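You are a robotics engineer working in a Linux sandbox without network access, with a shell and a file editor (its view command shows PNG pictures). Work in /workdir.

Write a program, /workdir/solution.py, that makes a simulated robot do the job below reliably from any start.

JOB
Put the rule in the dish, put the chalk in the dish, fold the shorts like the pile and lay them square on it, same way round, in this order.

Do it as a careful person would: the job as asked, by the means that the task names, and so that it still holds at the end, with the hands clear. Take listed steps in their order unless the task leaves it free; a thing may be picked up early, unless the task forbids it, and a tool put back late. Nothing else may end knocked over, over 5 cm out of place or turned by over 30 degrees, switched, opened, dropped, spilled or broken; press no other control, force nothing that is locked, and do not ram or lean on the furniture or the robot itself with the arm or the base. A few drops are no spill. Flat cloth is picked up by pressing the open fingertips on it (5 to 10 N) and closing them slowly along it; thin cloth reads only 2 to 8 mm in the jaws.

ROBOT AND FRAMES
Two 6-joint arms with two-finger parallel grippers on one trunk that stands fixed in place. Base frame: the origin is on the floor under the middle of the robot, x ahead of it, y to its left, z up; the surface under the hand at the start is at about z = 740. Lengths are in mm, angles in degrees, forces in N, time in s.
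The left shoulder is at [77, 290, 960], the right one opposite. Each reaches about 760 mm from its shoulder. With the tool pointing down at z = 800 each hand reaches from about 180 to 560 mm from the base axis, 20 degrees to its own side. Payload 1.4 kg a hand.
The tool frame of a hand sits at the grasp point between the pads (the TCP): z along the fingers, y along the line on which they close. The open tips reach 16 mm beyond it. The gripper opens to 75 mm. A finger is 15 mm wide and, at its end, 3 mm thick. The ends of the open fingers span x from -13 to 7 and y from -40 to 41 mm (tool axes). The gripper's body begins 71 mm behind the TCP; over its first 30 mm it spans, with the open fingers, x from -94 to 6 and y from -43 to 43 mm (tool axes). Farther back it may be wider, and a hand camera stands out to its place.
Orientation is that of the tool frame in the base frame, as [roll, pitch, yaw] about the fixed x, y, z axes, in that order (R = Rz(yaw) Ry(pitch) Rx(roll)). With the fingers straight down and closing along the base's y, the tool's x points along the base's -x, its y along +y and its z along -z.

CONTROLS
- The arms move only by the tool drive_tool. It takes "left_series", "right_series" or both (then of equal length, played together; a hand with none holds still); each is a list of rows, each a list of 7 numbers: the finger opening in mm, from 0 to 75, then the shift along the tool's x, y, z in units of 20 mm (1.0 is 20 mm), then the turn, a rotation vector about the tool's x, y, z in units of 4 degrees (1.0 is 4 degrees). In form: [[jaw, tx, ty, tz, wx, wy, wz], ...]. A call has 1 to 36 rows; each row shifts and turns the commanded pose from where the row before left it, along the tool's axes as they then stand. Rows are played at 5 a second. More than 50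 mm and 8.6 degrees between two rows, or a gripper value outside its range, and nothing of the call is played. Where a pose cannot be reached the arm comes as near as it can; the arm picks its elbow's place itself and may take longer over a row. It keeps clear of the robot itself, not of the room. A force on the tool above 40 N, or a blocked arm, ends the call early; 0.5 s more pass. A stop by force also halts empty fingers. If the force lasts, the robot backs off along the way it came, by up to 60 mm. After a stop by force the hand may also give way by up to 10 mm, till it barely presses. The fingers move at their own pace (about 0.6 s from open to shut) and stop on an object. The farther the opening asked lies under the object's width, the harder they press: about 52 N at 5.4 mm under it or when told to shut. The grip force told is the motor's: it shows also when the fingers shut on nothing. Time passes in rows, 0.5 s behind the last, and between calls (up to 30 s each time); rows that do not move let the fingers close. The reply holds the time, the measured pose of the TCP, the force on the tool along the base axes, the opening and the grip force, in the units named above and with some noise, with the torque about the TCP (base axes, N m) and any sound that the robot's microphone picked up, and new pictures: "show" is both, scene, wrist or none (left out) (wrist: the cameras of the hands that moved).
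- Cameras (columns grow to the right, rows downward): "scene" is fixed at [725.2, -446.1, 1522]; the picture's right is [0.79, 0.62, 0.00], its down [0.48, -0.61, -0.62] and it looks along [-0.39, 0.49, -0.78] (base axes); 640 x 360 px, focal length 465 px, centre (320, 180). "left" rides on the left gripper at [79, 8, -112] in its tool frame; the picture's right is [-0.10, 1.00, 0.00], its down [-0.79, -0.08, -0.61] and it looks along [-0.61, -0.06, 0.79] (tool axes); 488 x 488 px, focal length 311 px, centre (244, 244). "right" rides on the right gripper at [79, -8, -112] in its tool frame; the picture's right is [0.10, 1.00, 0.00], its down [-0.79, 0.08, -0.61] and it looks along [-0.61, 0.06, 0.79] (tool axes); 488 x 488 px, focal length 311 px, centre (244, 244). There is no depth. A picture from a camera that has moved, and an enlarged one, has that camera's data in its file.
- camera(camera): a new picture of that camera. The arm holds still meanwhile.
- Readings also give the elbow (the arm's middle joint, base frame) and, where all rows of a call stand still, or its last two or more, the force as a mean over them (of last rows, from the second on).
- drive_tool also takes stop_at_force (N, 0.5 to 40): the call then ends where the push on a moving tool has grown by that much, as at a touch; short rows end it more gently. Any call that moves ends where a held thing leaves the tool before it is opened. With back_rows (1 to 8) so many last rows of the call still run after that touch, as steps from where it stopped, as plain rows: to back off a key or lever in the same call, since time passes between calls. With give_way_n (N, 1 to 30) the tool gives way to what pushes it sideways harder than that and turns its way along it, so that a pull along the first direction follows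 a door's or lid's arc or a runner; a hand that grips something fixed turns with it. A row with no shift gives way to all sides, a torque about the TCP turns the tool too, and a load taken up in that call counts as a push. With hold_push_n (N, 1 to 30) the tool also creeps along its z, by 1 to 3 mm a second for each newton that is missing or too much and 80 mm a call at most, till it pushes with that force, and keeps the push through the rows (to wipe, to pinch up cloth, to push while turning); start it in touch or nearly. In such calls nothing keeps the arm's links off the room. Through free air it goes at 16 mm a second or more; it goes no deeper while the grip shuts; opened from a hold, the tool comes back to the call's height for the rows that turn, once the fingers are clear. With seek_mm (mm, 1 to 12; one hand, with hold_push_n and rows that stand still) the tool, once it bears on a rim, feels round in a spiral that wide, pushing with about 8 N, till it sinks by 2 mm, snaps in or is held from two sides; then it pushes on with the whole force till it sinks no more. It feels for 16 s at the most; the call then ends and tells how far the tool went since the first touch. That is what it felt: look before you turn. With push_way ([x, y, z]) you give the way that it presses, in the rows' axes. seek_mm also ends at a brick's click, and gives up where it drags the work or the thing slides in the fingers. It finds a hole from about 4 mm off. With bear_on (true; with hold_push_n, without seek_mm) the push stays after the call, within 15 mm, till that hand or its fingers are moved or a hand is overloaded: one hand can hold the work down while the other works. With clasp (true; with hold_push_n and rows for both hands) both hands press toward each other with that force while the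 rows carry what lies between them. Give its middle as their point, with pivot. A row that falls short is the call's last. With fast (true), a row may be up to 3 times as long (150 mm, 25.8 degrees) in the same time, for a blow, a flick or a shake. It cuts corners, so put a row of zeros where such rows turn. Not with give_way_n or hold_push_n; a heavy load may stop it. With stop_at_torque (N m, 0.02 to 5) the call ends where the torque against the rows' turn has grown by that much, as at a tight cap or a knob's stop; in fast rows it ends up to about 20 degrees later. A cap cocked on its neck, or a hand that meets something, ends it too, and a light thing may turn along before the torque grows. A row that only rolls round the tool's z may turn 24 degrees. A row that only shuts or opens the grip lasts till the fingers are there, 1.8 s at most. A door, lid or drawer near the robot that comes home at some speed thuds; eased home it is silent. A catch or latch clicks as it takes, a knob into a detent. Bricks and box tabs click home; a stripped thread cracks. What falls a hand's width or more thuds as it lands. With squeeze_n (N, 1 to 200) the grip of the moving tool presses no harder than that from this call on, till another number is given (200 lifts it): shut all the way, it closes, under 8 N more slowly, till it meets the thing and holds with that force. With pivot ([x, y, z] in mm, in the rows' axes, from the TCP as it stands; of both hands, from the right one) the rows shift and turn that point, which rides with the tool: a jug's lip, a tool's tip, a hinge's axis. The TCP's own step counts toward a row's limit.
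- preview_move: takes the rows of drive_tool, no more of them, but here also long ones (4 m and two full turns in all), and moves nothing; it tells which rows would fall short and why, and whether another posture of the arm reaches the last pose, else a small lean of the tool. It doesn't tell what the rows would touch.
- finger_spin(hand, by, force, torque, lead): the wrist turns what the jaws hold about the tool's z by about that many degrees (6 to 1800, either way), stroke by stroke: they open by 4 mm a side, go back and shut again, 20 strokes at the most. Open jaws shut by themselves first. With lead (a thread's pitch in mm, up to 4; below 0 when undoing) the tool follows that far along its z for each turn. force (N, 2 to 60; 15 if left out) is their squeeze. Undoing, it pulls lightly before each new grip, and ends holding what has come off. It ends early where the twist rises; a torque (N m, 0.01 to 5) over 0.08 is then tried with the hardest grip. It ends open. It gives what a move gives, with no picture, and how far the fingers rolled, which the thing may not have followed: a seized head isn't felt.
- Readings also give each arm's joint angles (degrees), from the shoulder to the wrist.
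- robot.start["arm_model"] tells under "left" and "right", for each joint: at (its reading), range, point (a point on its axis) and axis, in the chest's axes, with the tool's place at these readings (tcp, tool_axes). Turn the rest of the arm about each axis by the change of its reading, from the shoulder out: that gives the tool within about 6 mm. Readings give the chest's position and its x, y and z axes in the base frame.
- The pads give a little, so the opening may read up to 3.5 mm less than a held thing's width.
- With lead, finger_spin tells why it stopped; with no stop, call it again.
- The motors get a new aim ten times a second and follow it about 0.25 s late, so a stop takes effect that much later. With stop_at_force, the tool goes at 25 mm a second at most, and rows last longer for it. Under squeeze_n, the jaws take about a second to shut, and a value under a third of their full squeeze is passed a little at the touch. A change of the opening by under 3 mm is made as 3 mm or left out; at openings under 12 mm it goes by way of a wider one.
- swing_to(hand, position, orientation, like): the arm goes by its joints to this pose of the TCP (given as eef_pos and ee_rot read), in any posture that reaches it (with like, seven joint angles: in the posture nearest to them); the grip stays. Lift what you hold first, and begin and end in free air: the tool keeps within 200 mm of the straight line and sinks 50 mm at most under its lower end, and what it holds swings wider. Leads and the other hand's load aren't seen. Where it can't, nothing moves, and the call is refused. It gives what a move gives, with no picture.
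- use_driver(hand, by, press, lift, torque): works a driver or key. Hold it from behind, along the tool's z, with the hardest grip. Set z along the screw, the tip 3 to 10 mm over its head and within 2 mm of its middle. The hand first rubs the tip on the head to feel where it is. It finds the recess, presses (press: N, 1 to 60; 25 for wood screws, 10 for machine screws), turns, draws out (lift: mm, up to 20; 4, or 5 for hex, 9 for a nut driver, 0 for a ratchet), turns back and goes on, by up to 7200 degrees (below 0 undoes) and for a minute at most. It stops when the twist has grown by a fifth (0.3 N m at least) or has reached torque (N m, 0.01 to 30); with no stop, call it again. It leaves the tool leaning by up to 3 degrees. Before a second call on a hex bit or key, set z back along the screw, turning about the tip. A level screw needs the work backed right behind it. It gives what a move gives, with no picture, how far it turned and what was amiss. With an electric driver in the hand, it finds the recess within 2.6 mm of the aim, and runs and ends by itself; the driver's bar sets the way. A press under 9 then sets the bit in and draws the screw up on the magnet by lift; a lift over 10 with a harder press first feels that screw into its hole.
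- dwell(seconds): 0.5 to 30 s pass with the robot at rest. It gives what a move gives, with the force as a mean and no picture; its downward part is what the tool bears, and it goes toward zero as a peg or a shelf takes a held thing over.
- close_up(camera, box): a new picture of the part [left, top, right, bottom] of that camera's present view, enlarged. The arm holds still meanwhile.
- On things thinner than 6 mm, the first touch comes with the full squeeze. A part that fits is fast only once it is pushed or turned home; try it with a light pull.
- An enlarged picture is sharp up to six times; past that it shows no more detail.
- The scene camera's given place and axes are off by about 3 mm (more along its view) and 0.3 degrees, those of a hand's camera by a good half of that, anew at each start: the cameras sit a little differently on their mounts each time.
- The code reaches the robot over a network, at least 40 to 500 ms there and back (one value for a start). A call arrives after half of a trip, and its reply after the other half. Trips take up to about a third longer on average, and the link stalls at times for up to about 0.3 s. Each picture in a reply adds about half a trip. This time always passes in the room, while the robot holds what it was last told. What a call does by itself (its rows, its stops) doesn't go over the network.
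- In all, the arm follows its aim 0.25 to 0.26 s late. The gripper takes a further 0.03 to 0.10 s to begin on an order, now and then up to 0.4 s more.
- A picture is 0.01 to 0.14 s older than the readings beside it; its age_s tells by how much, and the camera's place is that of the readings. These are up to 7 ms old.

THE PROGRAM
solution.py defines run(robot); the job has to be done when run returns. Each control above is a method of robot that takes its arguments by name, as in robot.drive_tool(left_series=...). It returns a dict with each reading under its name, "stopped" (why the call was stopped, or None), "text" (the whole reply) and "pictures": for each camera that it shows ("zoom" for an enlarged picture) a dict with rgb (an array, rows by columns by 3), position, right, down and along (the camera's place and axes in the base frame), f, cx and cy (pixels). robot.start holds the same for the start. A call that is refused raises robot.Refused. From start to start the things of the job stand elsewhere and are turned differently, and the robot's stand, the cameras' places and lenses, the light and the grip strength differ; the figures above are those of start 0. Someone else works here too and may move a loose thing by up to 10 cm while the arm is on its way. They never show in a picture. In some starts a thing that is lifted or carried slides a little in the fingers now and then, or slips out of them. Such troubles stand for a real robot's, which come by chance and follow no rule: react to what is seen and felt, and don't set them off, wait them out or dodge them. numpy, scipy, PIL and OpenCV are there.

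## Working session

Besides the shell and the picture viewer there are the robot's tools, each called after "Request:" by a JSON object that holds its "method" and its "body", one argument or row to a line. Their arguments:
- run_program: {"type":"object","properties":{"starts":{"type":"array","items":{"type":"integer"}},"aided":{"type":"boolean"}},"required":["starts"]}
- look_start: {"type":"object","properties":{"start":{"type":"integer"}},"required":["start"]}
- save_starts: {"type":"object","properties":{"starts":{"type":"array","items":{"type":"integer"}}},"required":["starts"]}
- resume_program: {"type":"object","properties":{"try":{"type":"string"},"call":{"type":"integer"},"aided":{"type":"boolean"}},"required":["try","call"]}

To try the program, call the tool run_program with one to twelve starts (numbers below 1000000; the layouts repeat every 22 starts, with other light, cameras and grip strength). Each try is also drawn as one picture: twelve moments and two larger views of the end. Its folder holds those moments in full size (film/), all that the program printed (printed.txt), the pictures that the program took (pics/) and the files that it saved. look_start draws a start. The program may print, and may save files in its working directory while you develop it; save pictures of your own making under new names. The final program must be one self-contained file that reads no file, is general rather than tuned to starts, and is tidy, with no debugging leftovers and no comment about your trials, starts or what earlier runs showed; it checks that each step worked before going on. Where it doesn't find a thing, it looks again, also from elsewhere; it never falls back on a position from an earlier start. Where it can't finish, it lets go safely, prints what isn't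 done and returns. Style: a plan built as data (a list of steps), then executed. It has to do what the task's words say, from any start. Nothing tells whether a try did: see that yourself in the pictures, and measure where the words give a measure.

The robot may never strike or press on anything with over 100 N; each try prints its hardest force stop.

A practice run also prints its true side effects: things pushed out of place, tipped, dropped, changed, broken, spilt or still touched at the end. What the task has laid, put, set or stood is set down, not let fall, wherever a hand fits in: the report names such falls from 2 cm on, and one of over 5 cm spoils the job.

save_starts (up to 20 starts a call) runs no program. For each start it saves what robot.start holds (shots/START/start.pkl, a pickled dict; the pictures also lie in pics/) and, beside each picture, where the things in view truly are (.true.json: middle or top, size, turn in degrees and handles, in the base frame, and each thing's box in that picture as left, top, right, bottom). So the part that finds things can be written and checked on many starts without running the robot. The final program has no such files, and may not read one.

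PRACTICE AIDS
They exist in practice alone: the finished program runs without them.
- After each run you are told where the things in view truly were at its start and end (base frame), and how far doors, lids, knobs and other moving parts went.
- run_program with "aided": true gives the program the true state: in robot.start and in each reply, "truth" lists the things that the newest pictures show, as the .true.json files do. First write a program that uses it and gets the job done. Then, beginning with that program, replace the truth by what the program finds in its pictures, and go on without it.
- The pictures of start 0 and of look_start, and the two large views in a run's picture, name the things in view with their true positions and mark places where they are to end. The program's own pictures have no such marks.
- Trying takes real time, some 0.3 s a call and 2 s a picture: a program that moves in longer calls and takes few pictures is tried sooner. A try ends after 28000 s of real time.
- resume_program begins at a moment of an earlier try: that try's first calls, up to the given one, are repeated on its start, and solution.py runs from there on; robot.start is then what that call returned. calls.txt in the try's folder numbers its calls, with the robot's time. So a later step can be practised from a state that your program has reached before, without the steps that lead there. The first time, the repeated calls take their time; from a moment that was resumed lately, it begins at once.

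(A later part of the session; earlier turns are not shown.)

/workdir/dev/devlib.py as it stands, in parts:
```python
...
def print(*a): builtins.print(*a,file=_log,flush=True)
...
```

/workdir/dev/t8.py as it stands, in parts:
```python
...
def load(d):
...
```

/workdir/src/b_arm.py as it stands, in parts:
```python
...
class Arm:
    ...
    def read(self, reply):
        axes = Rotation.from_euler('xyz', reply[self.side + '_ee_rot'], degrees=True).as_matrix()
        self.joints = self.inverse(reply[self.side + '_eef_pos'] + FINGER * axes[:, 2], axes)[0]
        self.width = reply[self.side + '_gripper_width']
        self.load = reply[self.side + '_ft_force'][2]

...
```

```bash
cd /workdir; ls runs | tail -12; ls runs/036_start6; for s in 6 12; do echo "=== $s"; cat runs/036_start$s/my.txt | cut -c1-260; done; cat dev/ol.py dev/pv.py dev/tl.py
```

```text
035_start15
035_start3
035_start33
035_start46
036_start10
036_start12
036_start18
036_start19
036_start20
036_start5
036_start6
036_start8
calls.txt
film
film.png
log.pkl
my.txt
pics
printed.txt
solution.py
state_1287.pkl
state_1739.pkl
state_2034.pkl
state_2677.pkl
state_2973.pkl
state_3129.pkl
state_3540.pkl
state_4383.pkl
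state_945.pkl
=== 6
survey F(420.1 -206.9 -4.6) None
== checkpoint survey call 49 clock 94.5 real 89
put_in_dish F(420.1 -206.9 -4.6) None
== checkpoint put_in_dish call 75 clock 128.7 real 122
put_in_dish F(420.1 -206.9 -4.6) None
== checkpoint put_in_dish call 108 clock 173.9 real 181
   track 119 F(420.1 -206.9 -4.6) -> F(418.8 -206.1 -4.5) sd [0.3 0.3 0.1] z 744.7 truth [[-185, 320], [-192, -315], [289, -200], [292, 193], [291, -2]]
draw_near F(418.8 -206.1 -4.5) None
== checkpoint draw_near call 120 clock 203.4 real 208
   track 122 F(418.8 -206.1 -4.5) -> F(419.4 -206.4 -4.5) sd [0.8 0.5 0.2] z 744.0 truth [[-186, 320], [-192, -315], [288, -200], [291, 193], [291, -2]]
   track 130 F(419.4 -206.4 -4.5) -> F(413.4 -203.5 -4.8) sd [2.6 2.  0.4] z 743.5 truth [[-160, 320], [-181, -315], [288, -193], [294, 195], [289, 4]]
   track 141 F(450.0 -35.0 -4.8) -> F(445.3 -32.9 -3.2) sd [1.8 1.5 0.5] z 743.8 truth [[-168, -115], [-189, -314], [289, -200], [288, -92], [291, -2]]
  ! call 148 None ['left hand out of reach, approached as far as the arm can: row 1 (row 1: the arm would meet the other arm; short by 6.0 mm and 0.0 degrees)']
  ! call 150 None ['left hand out of reach, approached as far as the arm can: row 1 (row 1: the arm would meet the other arm; short by 3.0 mm and 0.0 degrees)']
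S1 result hem [14.4 11.8] waist [-4.1 19.8] z [763. 742. 744. 764.] top 767.0
fold_lengthwise F(445.3 -32.9 -3.2) None
== checkpoint fold_lengthwise call 158 clock 267.7 real 514
   track 168 F(445.3 -32.9 -3.2) -> F(458.3 -38.2 -6.3) sd [0.7 0.4 0.2] z 744.4 truth [[-178, -303], [-192, -316], [287, -200], [282, -180], [288, -4]]
halved [-188.6 -315.2] [298.6   2.1] [np.float64(-2.7047196677942607), np.float64(0.2217149935281003), np.float64(1.021116643946436)]
locate_halved F(458.3 -38.2 -6.3) None
== checkpoint locate_halved call 169 clock 297.3 real 541
   track 181 F(602.4 -591.5 -7.3) -> F(603.5 -589.3 -6.5) sd [1.  0.7 0.2] z 756.3 truth [[-384, 227], [-397, 215], [81, 333], [76, 352], [81, 528]]
measure_pile F(458.3 -38.2 -6.3) (F(603.5 -589.3 -6.5), np.float64(277.77236103246173), np.float64(764.286889166425))
== checkpoint measure_pile call 182 clock 312.9 real 557
   T work shorts {'centre': [496, -187, 747], 'corners': [[707, -276, 745], [726, -77, 758], [311, -49, 742], [264, -329, 742]], 'top_z': 779, 'own_corners': [[282, -319, 766], [264, -329, 742], [707, -276, 745], [706, -255, 765]], 'neck': [726, -78, 748]}
   T pile1 {'centre': [446, -730, 764], 'size': [317, 278, 16], 'yaw': -95.0}
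   T work shorts {'centre': [629, -203, 834], 'corners': [[615, -370, 765], [727, -78, 755], [615, -68, 926], [576, -350, 781]], 'top_z': 947, 'own_corners': [[576, -350, 781], [615, -370, 765], [708, -276, 744], [710, -258, 761]], 'neck': [727, -79, 745]}
   T pile1 {'centre': [446, -730, 764], 'size': [317, 278, 16], 'yaw': -95.0}
   T work shorts {'centre': [550, -195, 752], 'corners': [[588, -374, 745], [727, -76, 756], [455, -54, 765], [427, -324, 775]], 'top_z': 787, 'own_corners': [[554, -367, 741], [588, -374, 745], [707, -275, 744], [708, -257, 763]], 'neck': [727, -78, 746]}
   T pile1 {'centre': [446, -730, 764], 'size': [317, 278, 16], 'yaw': -95.0}
fold_across F(730.7 -68.2 -6.3) (F(603.5 -589.3 -6.5), np.float64(277.77236103246173), np.float64(764.286889166425))
== checkpoint fold_across call 201 clock 354.0 real 799
   track 204 F(730.7 -68.2 -6.3) -> F(730.9 -73.9 -5.3) sd [1.8 1.4 0.7] z 748.9 truth [[-149, -308], [-114, -312], [-5, -202], [-6, -184], [-3, -4]]
   tow 204 grip [-257.4 -244.9] weight [-160.5 -138.1] to go 668 angle 4.2 end 0.0
   track 208 F(693.3 -78.3 4.2) -> F(700.7 -76.7 4.8) sd [1.4 1.  0.5] z 749.5 truth [[-151, -309], [-116, -313], [-6, -202], [-8, -186], [-2, -5]]
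   tow 208 grip [-267.  -243.2] weight [-160.5 -138.1] to go 642 angle 17.8 end 0.0
   track 212 F(650.4 -100.2 17.8) -> F(652.4 -102.9 18.1) sd [1.3 1.3 0.6] z 752.0 truth [[-156, -305], [-122, -311], [-6, -200], [-9, -183], [-1, -3]]
   tow 212 grip [-271.  -235.1] weight [-160.5 -138.1] to go 576 angle 28.9 end 0.0
   track 216 F(609.2 -136.1 28.9) -> F(612.8 -135.1 28.3) sd [1.3 1.1 0.5] z 750.1 truth [[-159, -305], [-125, -311], [-7, -201], [-9, -184], [-2, -4]]
   tow 216 grip [-272.6 -235.5] weight [-160.5 -138.1] to go 512 angle 36.3 end 0.0
   track 220 F(580.3 -175.1 36.3) -> F(585.0 -179.4 34.6) sd [1.1 1.1 0.5] z 750.3 truth [[-157, -306], [-123, -311], [-4, -198], [-8, -182], [-2, -2]]
   tow 220 grip [-267.7 -235.6] weight [-160.5 -138.1] to go 440 angle 41.4 end 0.0
   track 224 F(559.5 -232.7 41.4) -> F(563.9 -233.3 41.0) sd [1.1 2.3 0.6] z 747.8 truth [[-161, -304], [-123, -309], [-5, -197], [-9, -180], [-4, 1]]
   tow 224 grip [-269.3 -233.1] weight [-160.5 -138.1] to go 376 angle 44.6 end 0.0
   track 228 F(548.1 -290.1 44.6) -> F(559.8 -288.8 42.1) sd [1.3 2.6 0.6] z 748.0 truth [[-161, -266], [-117, -302], [-4, -195], [-9, -180], [-5, 2]]
   tow 228 grip [-268.2 -238.1] weight [-160.5 -138.1] to go 311 angle 40.9 end 0.0
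   track 232 F(554.3 -338.1 40.9) -> F(575.9 -349.6 37.8) sd [1.3 2.8 0.7] z 747.9 truth [[-135, -220], [-113, -289], [-1, -192], [-6, -177], [-2, 4]]
   tow 232 grip [-266.3 -233.5] weight [-160.5 -138.1] to go 244 angle 33.1 end 0.0
   track 236 F(580.3 -401.9 33.1) -> F(606.1 -407.4 29.2) sd [3.1 3.8 1.4] z 747.5 truth [[-134, -226], [-116, -291], [-10, -193], [-12, -179], [-8, 4]]
   tow 236 grip [-269.7 -233.9] weight [-160.5 -138.1] to go 187 angle 18.7 end 0.0
   track 240 F(614.9 -461.5 18.7) -> F(624.5 -470.0 18.7) sd [4.6 4.9 1.8] z 747.8 truth [[-129, -221], [-119, -284], [-16, -187], [-15, -178], [-5, 8]]
   tow 240 grip [-276.  -223.1] weight [-160.5 -138.1] to go 132 angle 6.1 end 0.0
   track 244 F(627.9 -518.3 6.1) -> F(645.1 -510.9 7.0) sd [6.  5.6 2.2] z 748.2 truth [[-153, -223], [-139, -288], [-34, -184], [-33, -177], [-25, 5]]
   tow 244 grip [-297.2 -225.7] weight [-160.5 -138.1] to go 101 angle 3.1 end 0.1
   track 248 F(619.5 -542.8 3.1) -> F(621.0 -546.4 12.5) sd [7.9 9.4 5.1] z 748.5 truth [[-188, -194], [-184, -260], [-55, -175], [-63, -165], [-24, 8]]
   tow 248 grip [-330.7 -171. ] weight [-160.5 -138.1] to go 100 angle 1.7 end -0.3
   track 252 F(623.3 -569.7 1.7) -> F(629.5 -563.5 -3.2) sd [5.7 8.1 6.4] z 747.6 truth [[-182, -223], [-179, -287], [-47, -177], [-56, -168], [-39, 8]]
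   tow 252 grip [-321.3 -206.3] weight [-160.5 -138.1] to go 45 angle -6.1 end 0.4
   track 259 F(601.8 -584.8 -6.1) -> F(589.5 -590.6 -6.1) sd [ 5.3 24.4 10. ] z 748.2 truth [[-181, -218], [-177, -283], [-37, -163], [-47, -154], [-42, 31]]
RESULT pile est [ 5.7 -4.6] -1.5 corners [[-49.0, -170.0], [-50.0, 25.0], [-325.0, 18.0], [-344.0, -242.0]] own [[-190.0, -224.0], [-183.0, -289.0], [-49.0, -170.0], [-59.0, -160.0], [-50.0, 25.0]] top 798.0
lay_on_pile F(589.5 -590.6 -6.1) (F(603.5 -589.3 -6.5), np.float64(277.77236103246173), np.float64(764.286889166425))
== checkpoint lay_on_pile call 268 clock 438.3 real 1226
=== 12
survey F(365.9 -305.3 -5.0) None
== checkpoint survey call 49 clock 83.3 real 74
put_in_dish F(365.9 -305.3 -5.0) None
== checkpoint put_in_dish call 75 clock 113.9 real 101
put_in_dish F(365.9 -305.3 -5.0) None
== checkpoint put_in_dish call 107 clock 148.4 real 141
   track 118 F(365.9 -305.3 -5.0) -> F(364.9 -305.5 -4.9) sd [0.3 0.3 0.1] z 745.7 truth [[-184, 318], [-186, -316], [294, -199], [295, 194], [295, 0]]
draw_near F(364.9 -305.5 -4.9) None
== checkpoint draw_near call 119 clock 173.1 real 166
   track 121 F(364.9 -305.5 -4.9) -> F(364.9 -306.7 -4.8) sd [0.8 0.5 0.2] z 744.1 truth [[-183, 320], [-186, -315], [294, -198], [295, 195], [295, 0]]
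   track 130 F(364.9 -306.7 -4.8) -> F(361.3 -308.5 -5.2) sd [1.  0.6 0.3] z 743.9 truth [[-183, 312], [-181, -315], [298, -194], [297, 200], [298, 5]]
   track 140 F(361.3 -308.5 -5.2) -> F(361.2 -305.6 -4.9) sd [1.7 1.4 0.4] z 743.9 truth [[-175, 288], [-182, -317], [298, -199], [297, 196], [298, 1]]
   track 152 F(450.0 -35.0 -4.9) -> F(461.8 -38.8 -0.1) sd [1.9 1.2 0.4] z 743.9 truth [[-205, -122], [-183, -314], [293, -186], [272, -91], [289, 7]]
  ! call 155 stopped in row 4 (left hand): the held thing left the tool; the commanded pose is now the measured one []
S1 result hem [18. 43.] waist [ -3. -14.] z [745. 741. 742. 758.] top 785.0
fold_lengthwise F(461.8 -38.8 -0.1) None
== checkpoint fold_lengthwise call 166 clock 252.3 real 525
   track 176 F(461.8 -38.8 -0.1) -> F(508.0 -3.5 -12.5) sd [1.  0.5 0.3] z 745.0 truth [[-172, -273], [-180, -319], [293, -180], [293, -195], [271, 1]]
halved [-187.1 -299.9] [294.4   0.4] [np.float64(-25.845870954833813), np.float64(-16.58816049054912), np.float64(-3.312833091606503)]
locate_halved F(508.0 -3.5 -12.5) None
== checkpoint locate_halved call 177 clock 274.5 real 545
   track 189 F(595.0 -708.2 -18.2) -> F(590.8 -711.7 -18.5) sd [1.3 0.8 0.2] z 770.5 truth [[-446, 356], [-449, 309], [7, 497], [9, 482], [-34, 675]]
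measure_pile F(508.0 -3.5 -12.5) (F(590.8 -711.7 -18.5), np.float64(261.08753245152275), np.float64(778.5021325824956))
== checkpoint measure_pile call 190 clock 288.4 real 559
   T work shorts {'centre': [532, -155, 748], 'corners': [[726, -267, 753], [758, -68, 751], [354, -11, 742], [292, -276, 742]], 'top_z': 789, 'own_corners': [[311, -235, 745], [292, -276, 742], [731, -252, 743], [726, -264, 763]], 'neck': [758, -71, 761]}
   T pile1 {'centre': [425, -818, 764], 'size': [317, 278, 16], 'yaw': -108.0}
   T work shorts {'centre': [683, -194, 856], 'corners': [[646, -362, 773], [768, -78, 746], [664, -73, 788], [626, -338, 791]], 'top_z': 969, 'own_corners': [[618, -326, 790], [646, -362, 773], [739, -253, 741], [742, -273, 747]], 'neck': [768, -78, 746]}
   T pile1 {'centre': [425, -818, 764], 'size': [317, 278, 16], 'yaw': -108.0}
   T work shorts {'centre': [593, -174, 755], 'corners': [[616, -367, 742], [762, -69, 746], [517, -35, 772], [472, -292, 779]], 'top_z': 797, 'own_corners': [[606, -315, 741], [616, -367, 742], [741, -254, 743], [733, -262, 764]], 'neck': [763, -72, 755]}
   T pile1 {'centre': [425, -818, 764], 'size': [317, 278, 16], 'yaw': -108.0}
fold_across F(770.3 -61.7 -12.5) (F(590.8 -711.7 -18.5), np.float64(261.08753245152275), np.float64(778.5021325824956))
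== checkpoint fold_across call 209 clock 330.5 real 812
   track 212 F(770.3 -61.7 -12.5) -> F(750.5 -64.5 -8.0) sd [2.8 1.9 1.1] z 745.2 truth [[-108, -268], [-91, -318], [17, -189], [10, -198], [13, -6]]
   tow 212 grip [-231.9 -229.2] weight [-145.2 -137.1] to go 801 angle 3.4 end 0.0
   track 216 F(703.4 -73.0 3.4) -> F(724.0 -69.5 4.5) sd [2.4 1.2 0.7] z 746.8 truth [[-123, -264], [-107, -314], [3, -187], [-5, -196], [4, -4]]
   tow 216 grip [-256.7 -225.5] weight [-145.2 -137.1] to go 806 angle 16.2 end 0.0
   track 220 F(680.5 -84.8 16.2) -> F(676.4 -86.6 15.8) sd [1.8 1.1 0.6] z 745.8 truth [[-114, -263], [-96, -313], [7, -189], [-1, -197], [8, -5]]
   tow 220 grip [-252.1 -225. ] weight [-145.2 -137.1] to go 732 angle 25.1 end 0.0
   track 224 F(640.8 -113.0 25.1) -> F(660.0 -119.8 22.1) sd [1.9 1.2 0.6] z 748.6 truth [[-107, -258], [-88, -308], [2, -186], [-6, -194], [2, -2]]
   tow 224 grip [-256.  -223.2] weight [-145.2 -137.1] to go 684 angle 30.3 end 0.0
   track 228 F(630.0 -149.3 30.3) -> F(641.2 -155.4 26.8) sd [1.3 1.2 0.5] z 746.8 truth [[-99, -259], [-81, -308], [8, -186], [-1, -195], [5, -2]]
   tow 228 grip [-250.  -226.7] weight [-145.2 -137.1] to go 618 angle 35.6 end 0.0
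   track 232 F(609.6 -207.7 35.6) -> F(634.8 -217.9 30.6) sd [1.2 1.7 0.6] z 747.5 truth [[-99, -258], [-81, -308], [10, -184], [1, -193], [6, 0]]
   tow 232 grip [-246.8 -222.7] weight [-145.2 -137.1] to go 534 angle 37.0 end 0.0
   track 236 F(612.4 -268.7 37.0) -> F(610.4 -274.3 37.0) sd [1.2 2.5 0.7] z 747.9 truth [[-102, -258], [-88, -309], [9, -184], [0, -192], [6, 0]]
   tow 236 grip [-242.5 -215.4] weight [-145.2 -137.1] to go 461 angle 41.7 end 0.0
   track 240 F(586.8 -327.2 41.7) -> F(598.9 -329.3 38.5) sd [1.1 3.  0.7] z 747.9 truth [[-103, -259], [-87, -310], [6, -185], [-2, -194], [5, -1]]
   tow 240 grip [-238.7 -220.3] weight [-145.2 -137.1] to go 391 angle 39.3 end 0.0
   track 244 F(589.5 -375.9 39.3) -> F(599.1 -380.9 36.4) sd [1.4 3.3 0.8] z 747.9 truth [[-102, -268], [-87, -320], [8, -193], [-1, -201], [6, -9]]
   tow 244 grip [-232.5 -223.4] weight [-145.2 -137.1] to go 327 angle 33.5 end 0.0
   track 248 F(604.4 -433.8 33.5) -> F(612.7 -430.8 31.8) sd [1.6 3.6 0.9] z 747.9 truth [[-100, -266], [-88, -320], [8, -192], [1, -201], [7, -9]]
   tow 248 grip [-235.1 -227.4] weight [-145.2 -137.1] to go 281 angle 25.9 end 0.0
   track 252 F(618.5 -478.2 25.9) -> F(635.4 -481.2 22.9) sd [3.1 4.1 1.3] z 747.9 truth [[-95, -253], [-88, -309], [9, -189], [3, -198], [6, -5]]
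   tow 252 grip [-238.  -230.9] weight [-145.2 -137.1] to go 236 angle 14.6 end 0.0
   track 256 F(637.0 -541.7 14.6) -> F(649.7 -556.0 9.2) sd [7.6 6.  2.3] z 747.8 truth [[-79, -240], [-63, -302], [13, -185], [10, -197], [7, -1]]
   tow 256 grip [-225.4 -237.3] weight [-145.2 -137.1] to go 170 angle -6.8 end -0.0
   track 260 F(659.4 -615.0 -6.8) -> F(665.8 -608.5 -4.8) sd [4.9 9.3 4.8] z 748.1 truth [[-79, -240], [-72, -295], [-3, -177], [0, -187], [-7, 6]]
   tow 260 grip [-238.6 -238. ] weight [-145.2 -137.1] to go 126 angle -10.6 end 0.0
194, in run
    try: body(job)
         ~~~~^^^^^
  File "solution.py", line 1238, in body
    step = PLAN[k]; step.action(job, *step.arguments); job.done = k + 1; name = step.action.__name__
                    ~~~~~~~~~~~^^^^^^^^^^^^^^^^^^^^^^
  File "solution.py", line 1068, in lay_on_pile
    watch_folded(job, 25 if leg else 40)
    ~~~~~~~~~~~~^^^^^^^^^^^^^^^^^^^^^^^^
  File "solution.py", line 1033, in watch_folded
    sights = job.hands.look_at('left', raised(frame.world([-70, -30]), TABLE), [-30, 60, 330])
  File "solution.py", line 574, in look_at
    self.travel(**{side: self.arms[side].aim(target, target + offset, other)})
                         ~~~~~~~~~~~~~~~~~~~^^^^^^^^^^^^^^^^^^^^^^^^^^^^^^^^
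  File "solution.py", line 253, in aim
    raise Failed(f'the {self.side} hand cannot look at {target.round()}')
<run_path>.Failed: the left hand cannot look at [ 561. -671.  740.]

# offline helpers: rebuild the calibrated sights of a run
exec(open('/workdir/dev/off.py').read())
Frame.__repr__ = lambda f: 'F(%.1f %.1f %.1f)' % (*f.origin, f.angle)
_src=open('/workdir/dev/devlib.py').read(); exec(_src[_src.index('def _dump'):_src.index('def checkpoint')])
def states(d):
    return sorted(glob.glob(d+'/state_*.pkl'),key=lambda f:int(f.split('_')[-1][:-4]))
def loadjob(f):
    n,d,truth=pickle.load(open(f,'rb')); job=_load(d); job.n=n; job.truth=truth; return job
def sights_of(d,job):
    L=pickle.load(open(d+'/log.pkl','rb')); S={}
    for k,a in job.hands.arms.items(): a.knots=a.knots if len(a.knots)==3 else Arm(L[0][2],k).knots
    for i,(n,kw,r) in enumerate(L):
        if 'left_eef_pos' in r:
            for a in job.hands.arms.values(): a.read(r)
        if n=='camera':
            c=kw['camera']; S[i]=Sight(r['pictures'][c],job.hands.arms.get(c,job.hands.scene),np.vstack([a.balls() for a in job.hands.arms.values()])); S[i].rgb=r['pictures'][c]['rgb']; S[i].name=c
            S[i].truth={t['name']:t for t in r.get('truth',[])}
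    return L,S
def ortho(x,frame,z,half=230,res=1.):
    g=np.stack(np.meshgrid(np.arange(half,-half,-res),np.arange(half,-half,-res),indexing='ij'),-1)
    uv=x.pixels(raised(frame.world(g),z)).astype('f4'); return cv2.remap(x.rgb,uv[...,0],uv[...,1],cv2.INTER_LINEAR)
def dots(im,frame,P,color,half=230,res=1.,r=1):
    for u,v in frame.local(P): cv2.circle(im,(int((half-v)/res),int((half-u)/res)),r,color,-1)
def true_right_half(t):
    c=np.array(t['own_corners'])[:,:2]; a=heading(c[2]-c[1])-heading(np.array([291+188.,-196+315]))
    return Frame((c[1]+c[2])/2,a).moved(*(-np.array([291-188.,-196-315])/2))
# python3 dev/pv.py run cols width call[:cam] ...
import sys,pickle,numpy as np,cv2
L=pickle.load(open(sys.argv[1]+'/log.pkl','rb')); cols,w=int(sys.argv[2]),int(sys.argv[3]); T=[]
sel=[]
for a in sys.argv[4:]:
    if '-' in a:
        a,*cam=a.split(':'); x,y=map(int,a.split('-')); sel+=[(i,c) for i in range(x,min(y+1,len(L))) for c in L[i][2].get('pictures',{}) if not cam or c in cam[0].split(',')]
    else: sel+=[(int(a),c) for c in L[int(a)][2].get('pictures',{})]
for i,c in sel:
    im=L[i][2]['pictures'][c]['rgb']; im=cv2.resize(im,(w,int(w*im.shape[0]/im.shape[1])),interpolation=cv2.INTER_AREA); cv2.putText(im,f'{i} {c}',(3,14),0,.45,(255,255,0),1); T.append(im)
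rows=[]
for k in range(0,len(T),cols):
    r=T[k:k+cols]; h=max(t.shape[0] for t in r); r=[np.pad(t,((0,h-t.shape[0]),(0,0),(0,0))) for t in r]; rows.append(np.hstack(r+[np.zeros((h,w,3),np.uint8)]*(cols-len(r))))
cv2.imwrite('/workdir/view/s.png',np.vstack(rows)[...,::-1]); print(len(T))
exec(open('/workdir/dev/off.py').read())
d=sys.argv[1]; a,b=int(sys.argv[2]),int(sys.argv[3]); sides=sys.argv[4:] or SIDES
L=pickle.load(open(d+'/log.pkl','rb'))
for i,(n,kw,r) in enumerate(L):
    if a<=i<=b:
        s=f'{i} {n} '
        if 'left_eef_pos' in r:
            s+=f"t{r['clock']} "
            for side in sides:
                if side+'_series' not in kw: continue
                R=Rotation.from_euler('xyz',r[side+'_ee_rot'],degrees=True).as_matrix()
                e=Rotation.from_matrix(R@np.diag([-1.,1,-1])).as_euler('ZXY',degrees=True)
                s+=f"{side[0]} n{len(kw[side+'_series'])} tip{(r[side+'_eef_pos']+16*R[:,2]).round()} ypr{np.round([e[0],-e[2],e[1]])} F{np.round(r[side+'_ft_force'])} w{r[side+'_gripper_width']} "
            s+=' '.join(k for k in kw if 'series' not in k and k!='push_way')+(' STOP' if r['stopped'] else '')
        else: s+=str(kw.get('camera'))
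        print(s)
```

View /workdir/runs/036_start6/film.png

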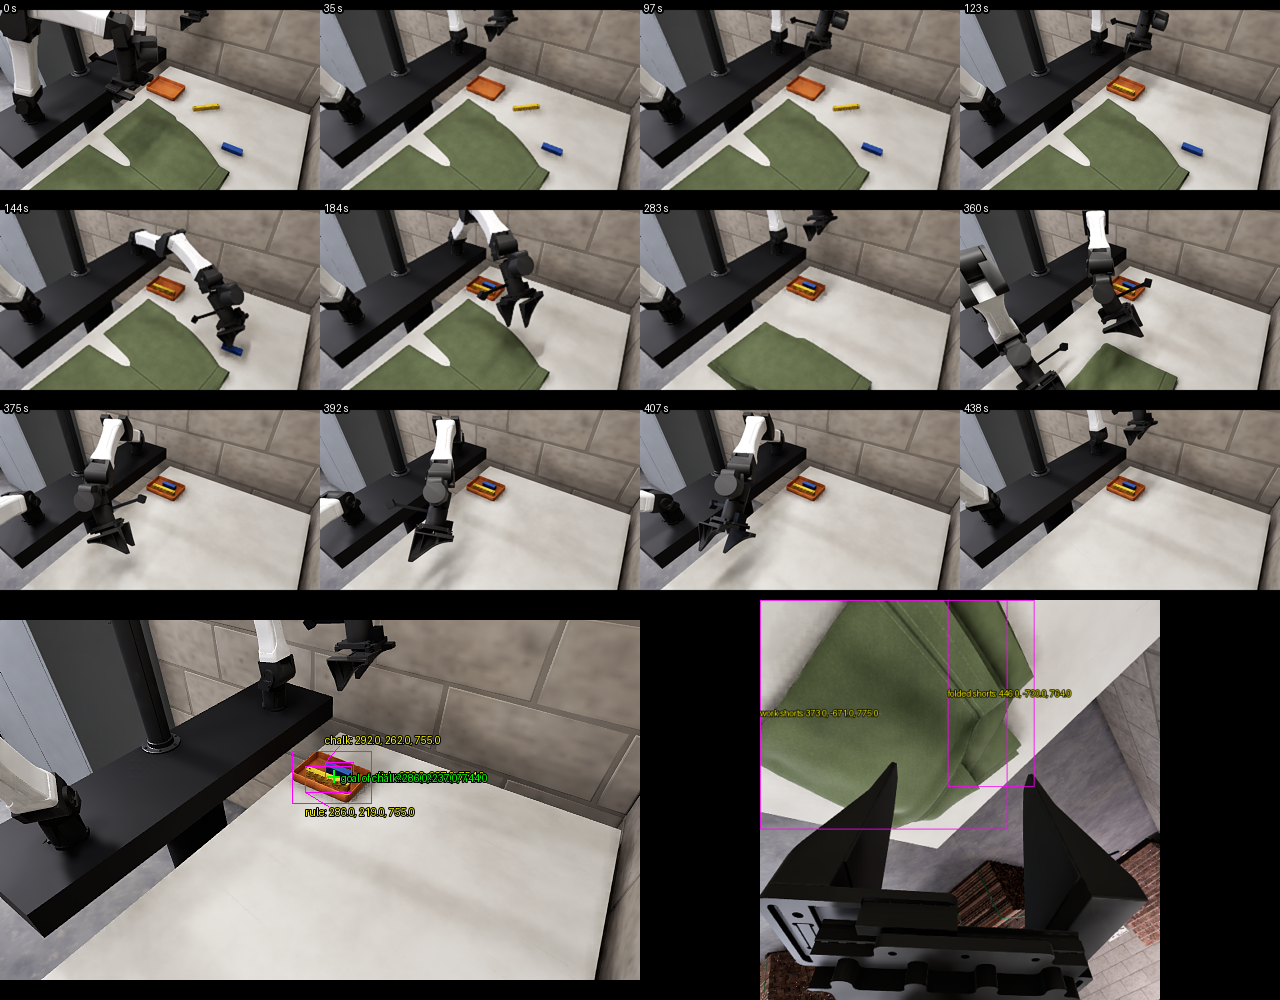

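View /workdir/runs/036_start12/film.png

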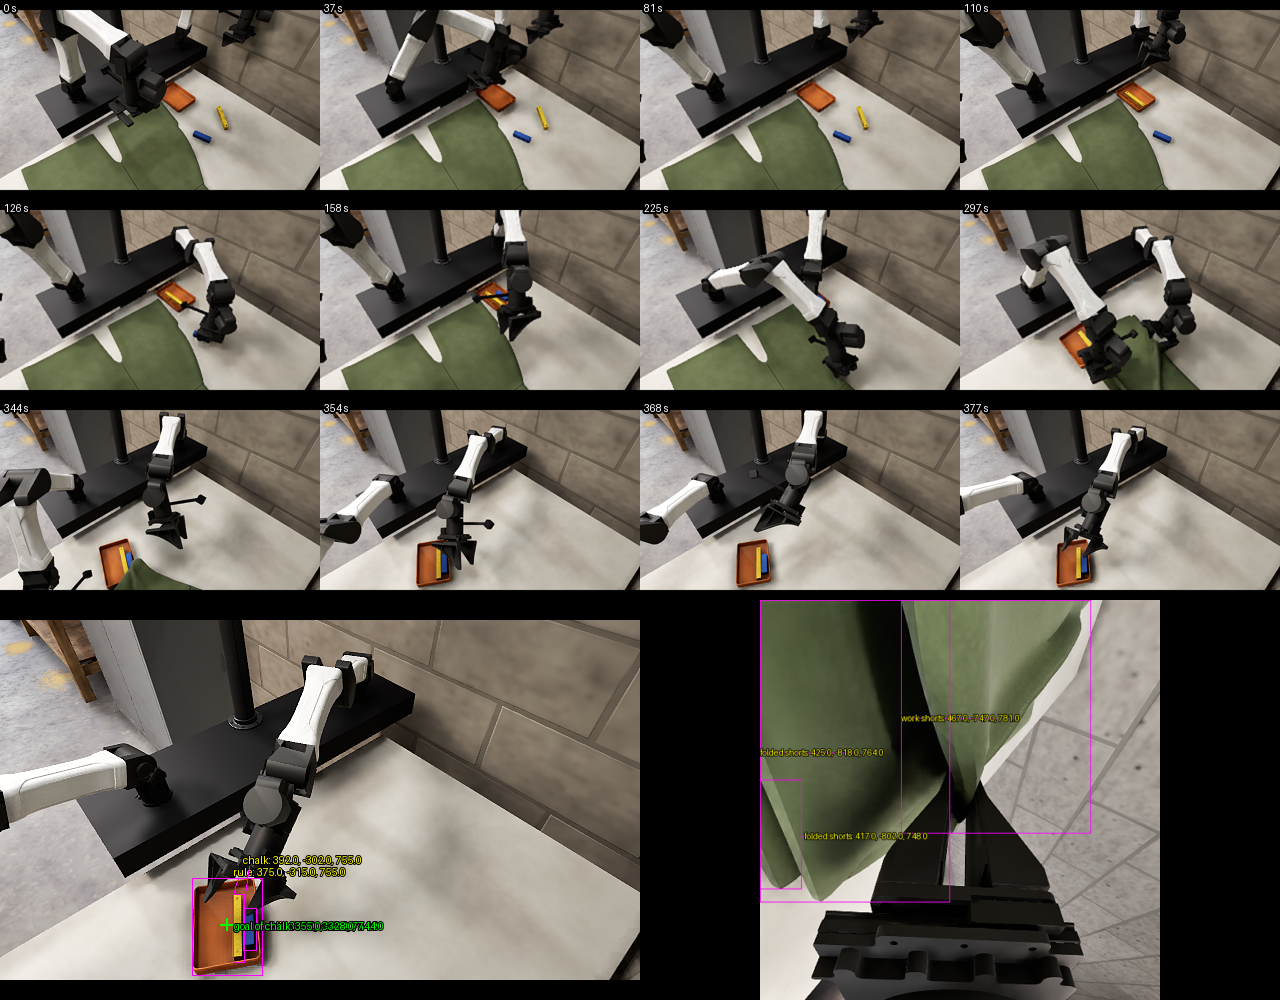

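```bash
cd /workdir; python3 dev/tl.py runs/036_start12 119 166 | cut -c1-220; python3 dev/pv.py runs/036_start12 4 400 121 130 140 150-166; python3 - <<'E'
import pickle
L=pickle.load(open('/workdir/runs/036_start12/log.pkl','rb'))
for i,(n,kw,r) in enumerate(L):
    for t in r.get('truth',[]):
        if t['name']=='dish' and i>100 and i<185: print(i,t['centre'],t['yaw'])
E
```

```text
119 drive_tool t173.1 l n1 tip[ 296.  301. 1005.] ypr[-1. 17.  2.] F[2. 0. 1.] w74.5 
120 drive_tool t175.9 l n11 tip[259.  -8. 863.] ypr[-8. -1. -3.] F[-3.  3. -0.] w74.5 
121 camera left
122 drive_tool t178.0 l n7 tip[254.  -8. 768.] ypr[-7. -2. -3.] F[ 3. -1. 17.] w56.4 
123 drive_tool t179.4 l n4 tip[254.  -8. 767.] ypr[-7. -3. -2.] F[ 1.  1. 20.] w56.4 
124 drive_tool t180.8 l n4 tip[253.  -8. 766.] ypr[-7. -4. -1.] F[ 2.  2. 25.] w56.4 
125 drive_tool t182.0 l n3 tip[254.  -9. 769.] ypr[-7. -3. -2.] F[4. 0. 9.] w56.4 hold_push_n
126 drive_tool t187.0 l n5 tip[253.  -9. 768.] ypr[-8. -3. -1.] F[-2.  6. 10.] w0.0 squeeze_n hold_push_n
127 drive_tool t188.8 l n4 tip[253. -25. 770.] ypr[-7. -3. -5.] F[ 1. -1. 12.] w55.8 
128 drive_tool t190.4 l n5 tip[266. -25. 890.] ypr[-7. -1. -5.] F[ 0. -1. -1.] w56.1 
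129 drive_tool t191.7 l n1 tip[262. -25. 859.] ypr[-7. -1. -4.] F[-0.  0.  1.] w75.1 
130 camera left
131 drive_tool t193.8 l n7 tip[257. -25. 760.] ypr[-7. -2. -4.] F[-0.  3.  2.] w56.1 
132 drive_tool t195.2 l n4 tip[256. -21. 757.] ypr[-7. -2. -4.] F[ 2. -1. -0.] w56.1 
133 drive_tool t196.6 l n4 tip[257. -20. 760.] ypr[-7. -2. -4.] F[ 2. -3. -2.] w56.1 
134 drive_tool t197.8 l n3 tip[257. -20. 755.] ypr[-7. -1. -4.] F[-1. -0.  2.] w56.1 hold_push_n
135 drive_tool t199.0 l n3 tip[258. -20. 747.] ypr[-7. -2. -4.] F[-3.  3.  3.] w56.1 hold_push_n
136 drive_tool t200.2 l n3 tip[258. -20. 745.] ypr[-7. -2. -4.] F[-2.  2. 13.] w55.8 hold_push_n
137 drive_tool t206.6 l n5 tip[255. -16. 745.] ypr[-7. -2. -3.] F[ 0. -0.  9.] w4.4 squeeze_n hold_push_n
138 drive_tool t207.8 l n3 tip[261. -22. 762.] ypr[-7. -1. -5.] F[-1. -0. -5.] w4.8 
139 drive_tool t212.4 r n20 tip[ 574. -117.  878.] ypr[-7. 34.  1.] F[-5. -2.  1.] w75.1 
140 camera right
141 drive_tool t214.6 r n7 tip[ 592. -114.  783.] ypr[-7. 34.  1.] F[-5. -2.  2.] w56.1 
142 drive_tool t215.8 r n3 tip[ 594. -114.  775.] ypr[-8. 34.  1.] F[-3. -1.  2.] w56.1 hold_push_n
143 drive_tool t216.9 r n3 tip[ 594. -113.  765.] ypr[-7. 34.  1.] F[-7. -2.  2.] w56.1 hold_push_n
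144 drive_tool t218.1 r n3 tip[ 595. -113.  756.] ypr[-8. 34.  1.] F[-6. -2.  3.] w56.1 hold_push_n
145 drive_tool t219.3 r n3 tip[ 599. -114.  753.] ypr[-8. 35.  1.] F[-8. -2. 10.] w56.1 hold_push_n
146 drive_tool t224.5 r n5 tip[ 604. -120.  754.] ypr[-8. 37. -1.] F[-6. -2.  9.] w4.4 squeeze_n hold_push_n
147 drive_tool t225.7 r n3 tip[ 599. -117.  767.] ypr[-8. 35. -0.] F[-0. -0. -2.] w4.4 
148 drive_tool t228.8 l n12 tip[341. 141. 979.] ypr[-13.   4. -46.] F[-3. -0. -3.] w4.8 r n12 tip[666.  76. 931.] ypr[-5. 54. 29.] F[-6. -4.  0.] w4.1 
149 drive_tool t232.5 l n15 tip[ 295. -172.  903.] ypr[-16.   6. -65.] F[-2.  4. -1.] w4.8 r n15 tip[ 665. -137.  868.] ypr[ -8.  44. -11.] F[-10.  -4.  -1.] w4.1 
150 camera left
151 camera right
152 camera scene
153 drive_tool t236.7 l n14 tip[ 321. -326.  794.] ypr[ -7.   3. -57.] F[-1. -1.  6.] w16.7 r n14 tip[ 691. -208.  778.] ypr[ -6.  43. -26.] F[-8. -2.  2.] w4.1 
154 drive_tool t238.2 l n4 tip[ 319. -324.  788.] ypr[ -7.   3. -56.] F[ 1. -2.  5.] w17.0 r n4 tip[ 692. -208.  778.] ypr[ -6.  43. -26.] F[-10.  -2.   1.] w4.1 
155 drive_tool t240.5 l n4 tip[ 315. -312.  775.] ypr[ -7.   2. -54.] F[-1.  0.  0.] w0.0 r n4 tip[ 686. -209.  773.] ypr[ -6.  42. -26.] F[-2. -1.  1.] w4.1  STOP
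156 camera left
157 camera right
158 drive_tool t242.2 l n4 tip[ 314. -314.  794.] ypr[ -7.   2. -54.] F[-2.  3. -2.] w29.9 r n4 tip[ 688. -208.  795.] ypr[ -6.  43. -26.] F[10.  3. -2.] w30.3 
159 camera left
160 camera right
161 drive_tool t245.1 l n10 tip[ 292. -355.  818.] ypr[ -6.   1. -53.] F[ 0. -1. -2.] w29.9 r n10 tip[ 688. -291.  827.] ypr[ -6.  44. -27.] F[-0. -0. -2.] w30.3 
162 drive_tool t246.7 l n5 tip[ 301. -314.  932.] ypr[ -6.   3. -54.] F[ 0. -2. -2.] w29.9 r n5 tip[ 652. -267.  937.] ypr[ -5.  44. -26.] F[ 0. -1. -3.] w30.3 
163 drive_tool t251.3 l n20 tip[ 297.  297. 1005.] ypr[-1. 17.  1.] F[ 0. -1.  2.] w74.8 r n20 tip[ 263. -612.  993.] ypr[-52.  18.  -2.] F[ 2. -4.  2.] w75.1 
164 camera scene
165 close_up scene
166 drive_tool t252.3 l n1 tip[ 296.  298. 1005.] ypr[-2. 17.  1.] F[ 4. -1.  2.] w74.8 
12
101 [257.0, 96.0, 754.0] -90.0
102 [257.0, 96.0, 754.0] -90.0
103 [257.0, 96.0, 754.0] -90.0
104 [257.0, 96.0, 754.0] -90.0
105 [257.0, 96.0, 754.0] -90.0
106 [257.0, 96.0, 754.0] -90.0
107 [257.0, 96.0, 754.0] -90.0
108 [257.0, 96.0, 754.0] -90.0
109 [257.0, 96.0, 754.0] -90.0
110 [257.0, 96.0, 754.0] -90.0
111 [257.0, 96.0, 754.0] -90.0
112 [257.0, 96.0, 754.0] -90.0
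113 [257.0, 96.0, 754.0] -90.0
114 [257.0, 96.0, 754.0] -90.0
115 [257.0, 96.0, 754.0] -90.0
116 [257.0, 96.0, 754.0] -90.0
117 [257.0, 96.0, 754.0] -90.0
118 [257.0, 96.0, 754.0] -90.0
119 [257.0, 96.0, 754.0] -90.0
120 [257.0, 96.0, 754.0] -90.0
121 [257.0, 96.0, 754.0] -90.0
122 [257.0, 96.0, 754.0] -90.0
123 [257.0, 96.0, 754.0] -90.0
124 [256.0, 96.0, 754.0] -90.0
125 [256.0, 96.0, 754.0] -90.0
126 [256.0, 67.0, 754.0] -93.0
127 [256.0, 78.0, 754.0] -93.0
128 [257.0, 78.0, 754.0] -93.0
129 [257.0, 78.0, 754.0] -93.0
130 [257.0, 78.0, 754.0] -93.0
131 [257.0, 76.0, 754.0] -93.0
132 [257.0, 76.0, 754.0] -93.0
133 [257.0, 76.0, 754.0] -93.0
134 [257.0, 76.0, 754.0] -93.0
135 [257.0, 76.0, 754.0] -93.0
136 [257.0, 76.0, 754.0] -93.0
137 [256.0, 59.0, 754.0] -95.0
138 [262.0, 53.0, 765.0] -95.0
139 [262.0, 53.0, 766.0] -95.0
140 [262.0, 53.0, 766.0] -95.0
141 [262.0, 53.0, 766.0] -95.0
142 [262.0, 53.0, 766.0] -95.0
143 [262.0, 53.0, 766.0] -95.0
144 [262.0, 53.0, 766.0] -95.0
145 [262.0, 53.0, 766.0] -95.0
146 [262.0, 53.0, 767.0] -95.0
147 [262.0, 53.0, 767.0] -95.0
148 [339.0, 192.0, 945.0] -97.0
149 [300.0, -124.0, 842.0] -96.0
150 [301.0, -125.0, 843.0] -96.0
151 [302.0, -126.0, 843.0] -96.0
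152 [302.0, -126.0, 843.0] -96.0
153 [325.0, -248.0, 769.0] -92.0
154 [321.0, -245.0, 765.0] -92.0
155 [318.0, -247.0, 759.0] -93.0
156 [318.0, -247.0, 759.0] -93.0
157 [318.0, -247.0, 759.0] -93.0
158 [320.0, -253.0, 759.0] -88.0
159 [320.0, -253.0, 759.0] -88.0
160 [320.0, -253.0, 759.0] -88.0
161 [316.0, -261.0, 758.0] -89.0
162 [316.0, -261.0, 758.0] -89.0
163 [316.0, -261.0, 758.0] -89.0
164 [316.0, -261.0, 758.0] -89.0
165 [316.0, -261.0, 758.0] -89.0
166 [316.0, -261.0, 758.0] -89.0
167 [316.0, -261.0, 758.0] -89.0
168 [316.0, -261.0, 758.0] -89.0
169 [316.0, -261.0, 758.0] -89.0
170 [316.0, -261.0, 758.0] -89.0
171 [316.0, -261.0, 758.0] -89.0
172 [316.0, -261.0, 758.0] -89.0
173 [316.0, -261.0, 758.0] -89.0
174 [316.0, -261.0, 758.0] -89.0
175 [316.0, -261.0, 758.0] -89.0
176 [316.0, -261.0, 758.0] -89.0
177 [316.0, -261.0, 758.0] -89.0
```

View /workdir/view/s.png

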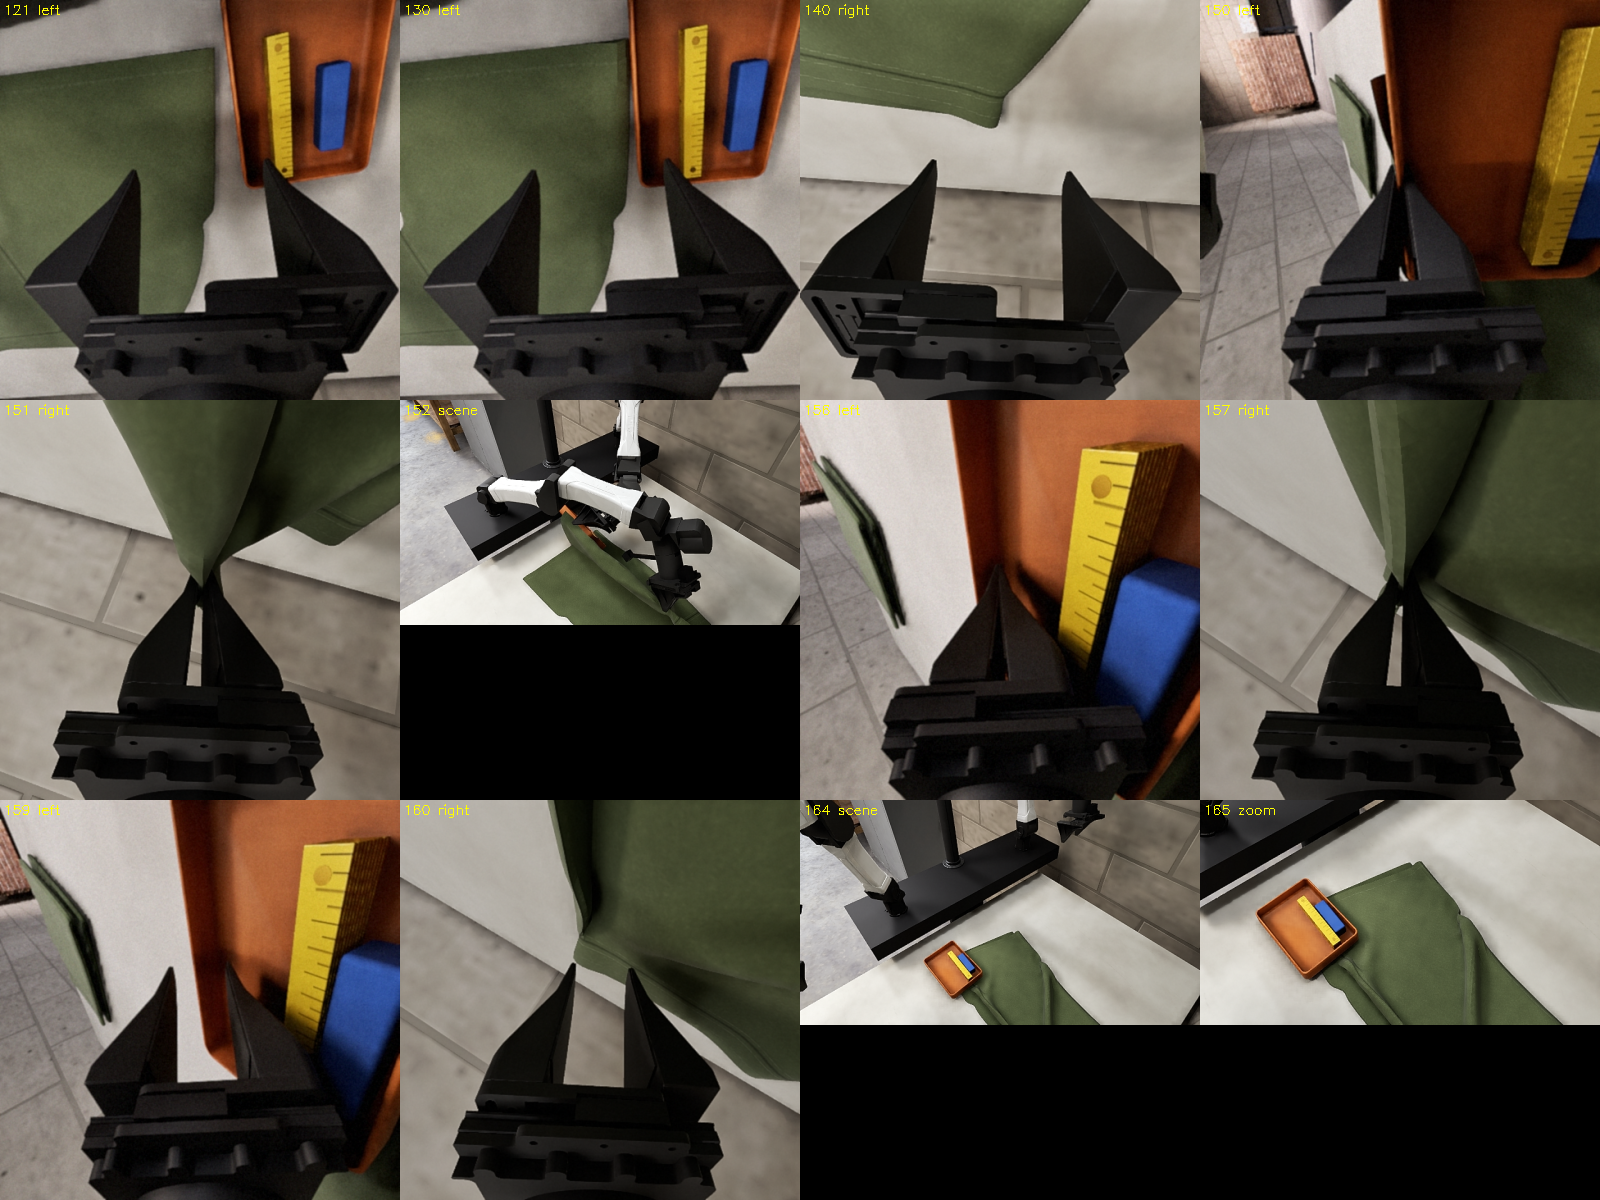

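```bash
cd /workdir; cat dev/off.py; python3 - <<'E'
exec(open('/workdir/dev/ol.py').read())
Ls=pickle.load(open('/workdir/dev/layouts.pkl','rb'))
print(type(Ls), list(Ls)[:3] if isinstance(Ls,dict) else Ls[0])
k=list(Ls)[0]; print(Ls[k])
E
for s in 8 18; do echo == $s; cut -c1-220 runs/036_start$s/my.txt | head -24; done
```

```text
import pickle,glob,sys,time,os
exec(''.join(open(f).read() for f in sorted(glob.glob('/workdir/src/*.py'))))
np.set_printoptions(precision=1,suppress=True,linewidth=200)
OUT=gaussian_filter1d(np.load('/workdir/dev/outline.npy').astype(float),1.5,axis=0,mode='wrap')
_t=np.roll(OUT,-3,0)-np.roll(OUT,3,0); _t/=norm(_t)[:,None]; ON=np.c_[_t[:,1],-_t[:,0]]; ON*=np.sign((ON*(OUT-OUT.mean(0))).sum())
def spheres(arm,q):
    tip,R=arm.forward(q); P=[]
    m=START['arm_model'][arm.side]; pts=np.array(m['point'])[[0,1,3,4,5,6]]+[0,0,960]
    for i in (1,2,3):
        T,t,_=chain(arm.screws[:i+1],(q-arm.home_joints)[:i+1]); P.append(T@pts[i]+t)
    w=tip+R@arm.wrist; p=tip-16*R[:,2]
    seg=lambda a,b,n:a+(b-a)*np.linspace(0,1,n)[:,None]
    T=lambda x:p+np.array(x,float)@R.T
    parts=[(seg(P[0],P[1],7),60),(seg(P[1],P[2],7),55),(seg(P[2],w,3),70),(T([[-44,0,-130]]),55),(T([[-66,0,-90],[-22,0,-90]]),48),(T([[82,0,-120]]),35),(T([[35,0,-125]]),20),(T([[0,0,0],[-10,0,-40]]),22)]
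    return np.vstack([a for a,_ in parts]),np.concatenate([[r]*len(a) for a,r in parts])
def gap(arms,ql,qr):
    (a,ra),(b,rb)=spheres(arms['left'],ql),spheres(arms['right'],qr)
    return (norm(a[:,None]-b[None])-ra[:,None]-rb[None]).min()
START=pickle.load(open('/workdir/shots/0/start.pkl','rb'))
def camera_of(side,tip,R):
    s=1 if side=='left' else -1
    pos=tip+R@np.array([79,8*s,-128.]); ax=R@np.array([[-.1*s,1,0],[-.79,-.08*s,-.61],[-.61,-.06*s,.79]]).T
    return pos,ax
def visible(side,tip,R,P):
    pos,ax=camera_of(side,tip,R); c=(P-pos)@ax; uv=244+311*c[:,:2]/np.maximum(c[:,2:],1)
    ok=(c[:,2]>10)&(uv[:,0]>8)&(uv[:,0]<480)&(uv[:,1]>8)&((uv[:,1]<195)|((abs(uv[:,0]-244)<60)&(uv[:,1]<335))|((abs(uv[:,0]-244)>100)&(uv[:,1]<195+(abs(uv[:,0]-244)-100)*1.1)))
    return ok,pos
<class 'dict'> [0, 1, 10]
{'pile1': (391.0, -780.0, -86.0), 'pile0': (372.0, -780.0, -88.0), 'work shorts': (468.0, -260.0, 0), 'dish': (311.0, 161.0, -105.0), 'rule': (520.0, 260.0, 97.0), 'chalk': (643.0, 185.0, -4.0)}
== 8
survey F(466.7 -207.8 -5.2) None
== checkpoint survey call 49 clock 93.3 real 63
put_in_dish F(466.7 -207.8 -5.2) None
== checkpoint put_in_dish call 78 clock 133.1 real 97
put_in_dish F(466.7 -207.8 -5.2) None
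== checkpoint put_in_dish call 103 clock 168.7 real 138
   track 114 F(466.7 -207.8 -5.2) -> F(465.3 -207.7 -5.3) sd [0.4 0.3 0.1] z 745.1 truth [[-186, 319], [-184, -316], [295, -195], [293, 198], [295, 4]]
   track 132 F(465.3 -207.7 -5.3) -> F(464.8 -207.8 -5.3) sd [0.4 0.3 0.1] z 744.0 truth [[-186, 319], [-183, -316], [295, -195], [293, 199], [295, 4]]
   track 150 F(464.8 -207.8 -5.3) -> F(464.9 -207.9 -5.3) sd [0.4 0.3 0.1] z 744.1 truth [[-186, 319], [-183, -316], [295, -195], [293, 199], [294, 4]]
   track 168 F(464.9 -207.9 -5.3) -> F(465.1 -207.7 -5.3) sd [0.4 0.3 0.1] z 744.3 truth [[-186, 319], [-184, -317], [295, -195], [293, 199], [294, 4]]
Traceback (most recent call last):
  File "solution.py", line 1194, in run
    try: body(job)
         ~~~~^^^^^
  File "solution.py", line 1238, in body
    step = PLAN[k]; step.action(job, *step.arguments); job.done = k + 1; name = step.action.__name__
                    ~~~~~~~~~~~^^^^^^^^^^^^^^^^^^^^^^
  File "solution.py", line 878, in draw_near
    raise Failed('the shorts cannot be brought within reach')
<run_path>.Failed: the shorts cannot be brought within reach

== 18
survey F(467.2 -105.5 -5.1) None
== checkpoint survey call 49 clock 95.0 real 85
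put_in_dish F(467.2 -105.5 -5.1) None
== checkpoint put_in_dish call 69 clock 126.8 real 116
put_in_dish F(467.2 -105.5 -5.1) None
== checkpoint put_in_dish call 91 clock 161.8 real 158
   track 102 F(467.2 -105.5 -5.1) -> F(466.7 -105.7 -5.2) sd [0.4 0.3 0.1] z 745.0 truth [[-187, 317], [-186, -317], [293, -197], [292, 196], [293, 1]]
   track 120 F(466.7 -105.7 -5.2) -> F(417.0 -97.6 -6.3) sd [0.8 0.6 0.3] z 743.5 truth [[-166, 326], [-151, -338], [297, -178], [289, 183], [287, 4]]
   track 138 F(417.0 -97.6 -6.3) -> F(412.5 -96.5 -8.8) sd [0.6 0.5 0.2] z 742.7 truth [[-185, 320], [-134, -346], [300, -165], [278, 194], [283, 18]]
   track 156 F(412.5 -96.5 -8.8) -> F(402.0 -92.7 -8.7) sd [0.7 0.7 0.2] z 742.1 truth [[-181, 321], [-136, -348], [299, -165], [277, 193], [283, 16]]
Traceback (most recent call last):
  File "solution.py", line 1194, in run
    try: body(job)
         ~~~~^^^^^
  File "solution.py", line 1238, in body
    step = PLAN[k]; step.action(job, *step.arguments); job.done = k + 1; name = step.action.__name__
                    ~~~~~~~~~~~^^^^^^^^^^^^^^^^^^^^^^
  File "solution.py", line 878, in draw_near
    raise Failed('the shorts cannot be brought within reach')
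<run_path>.Failed: the shorts cannot be brought within reach
```

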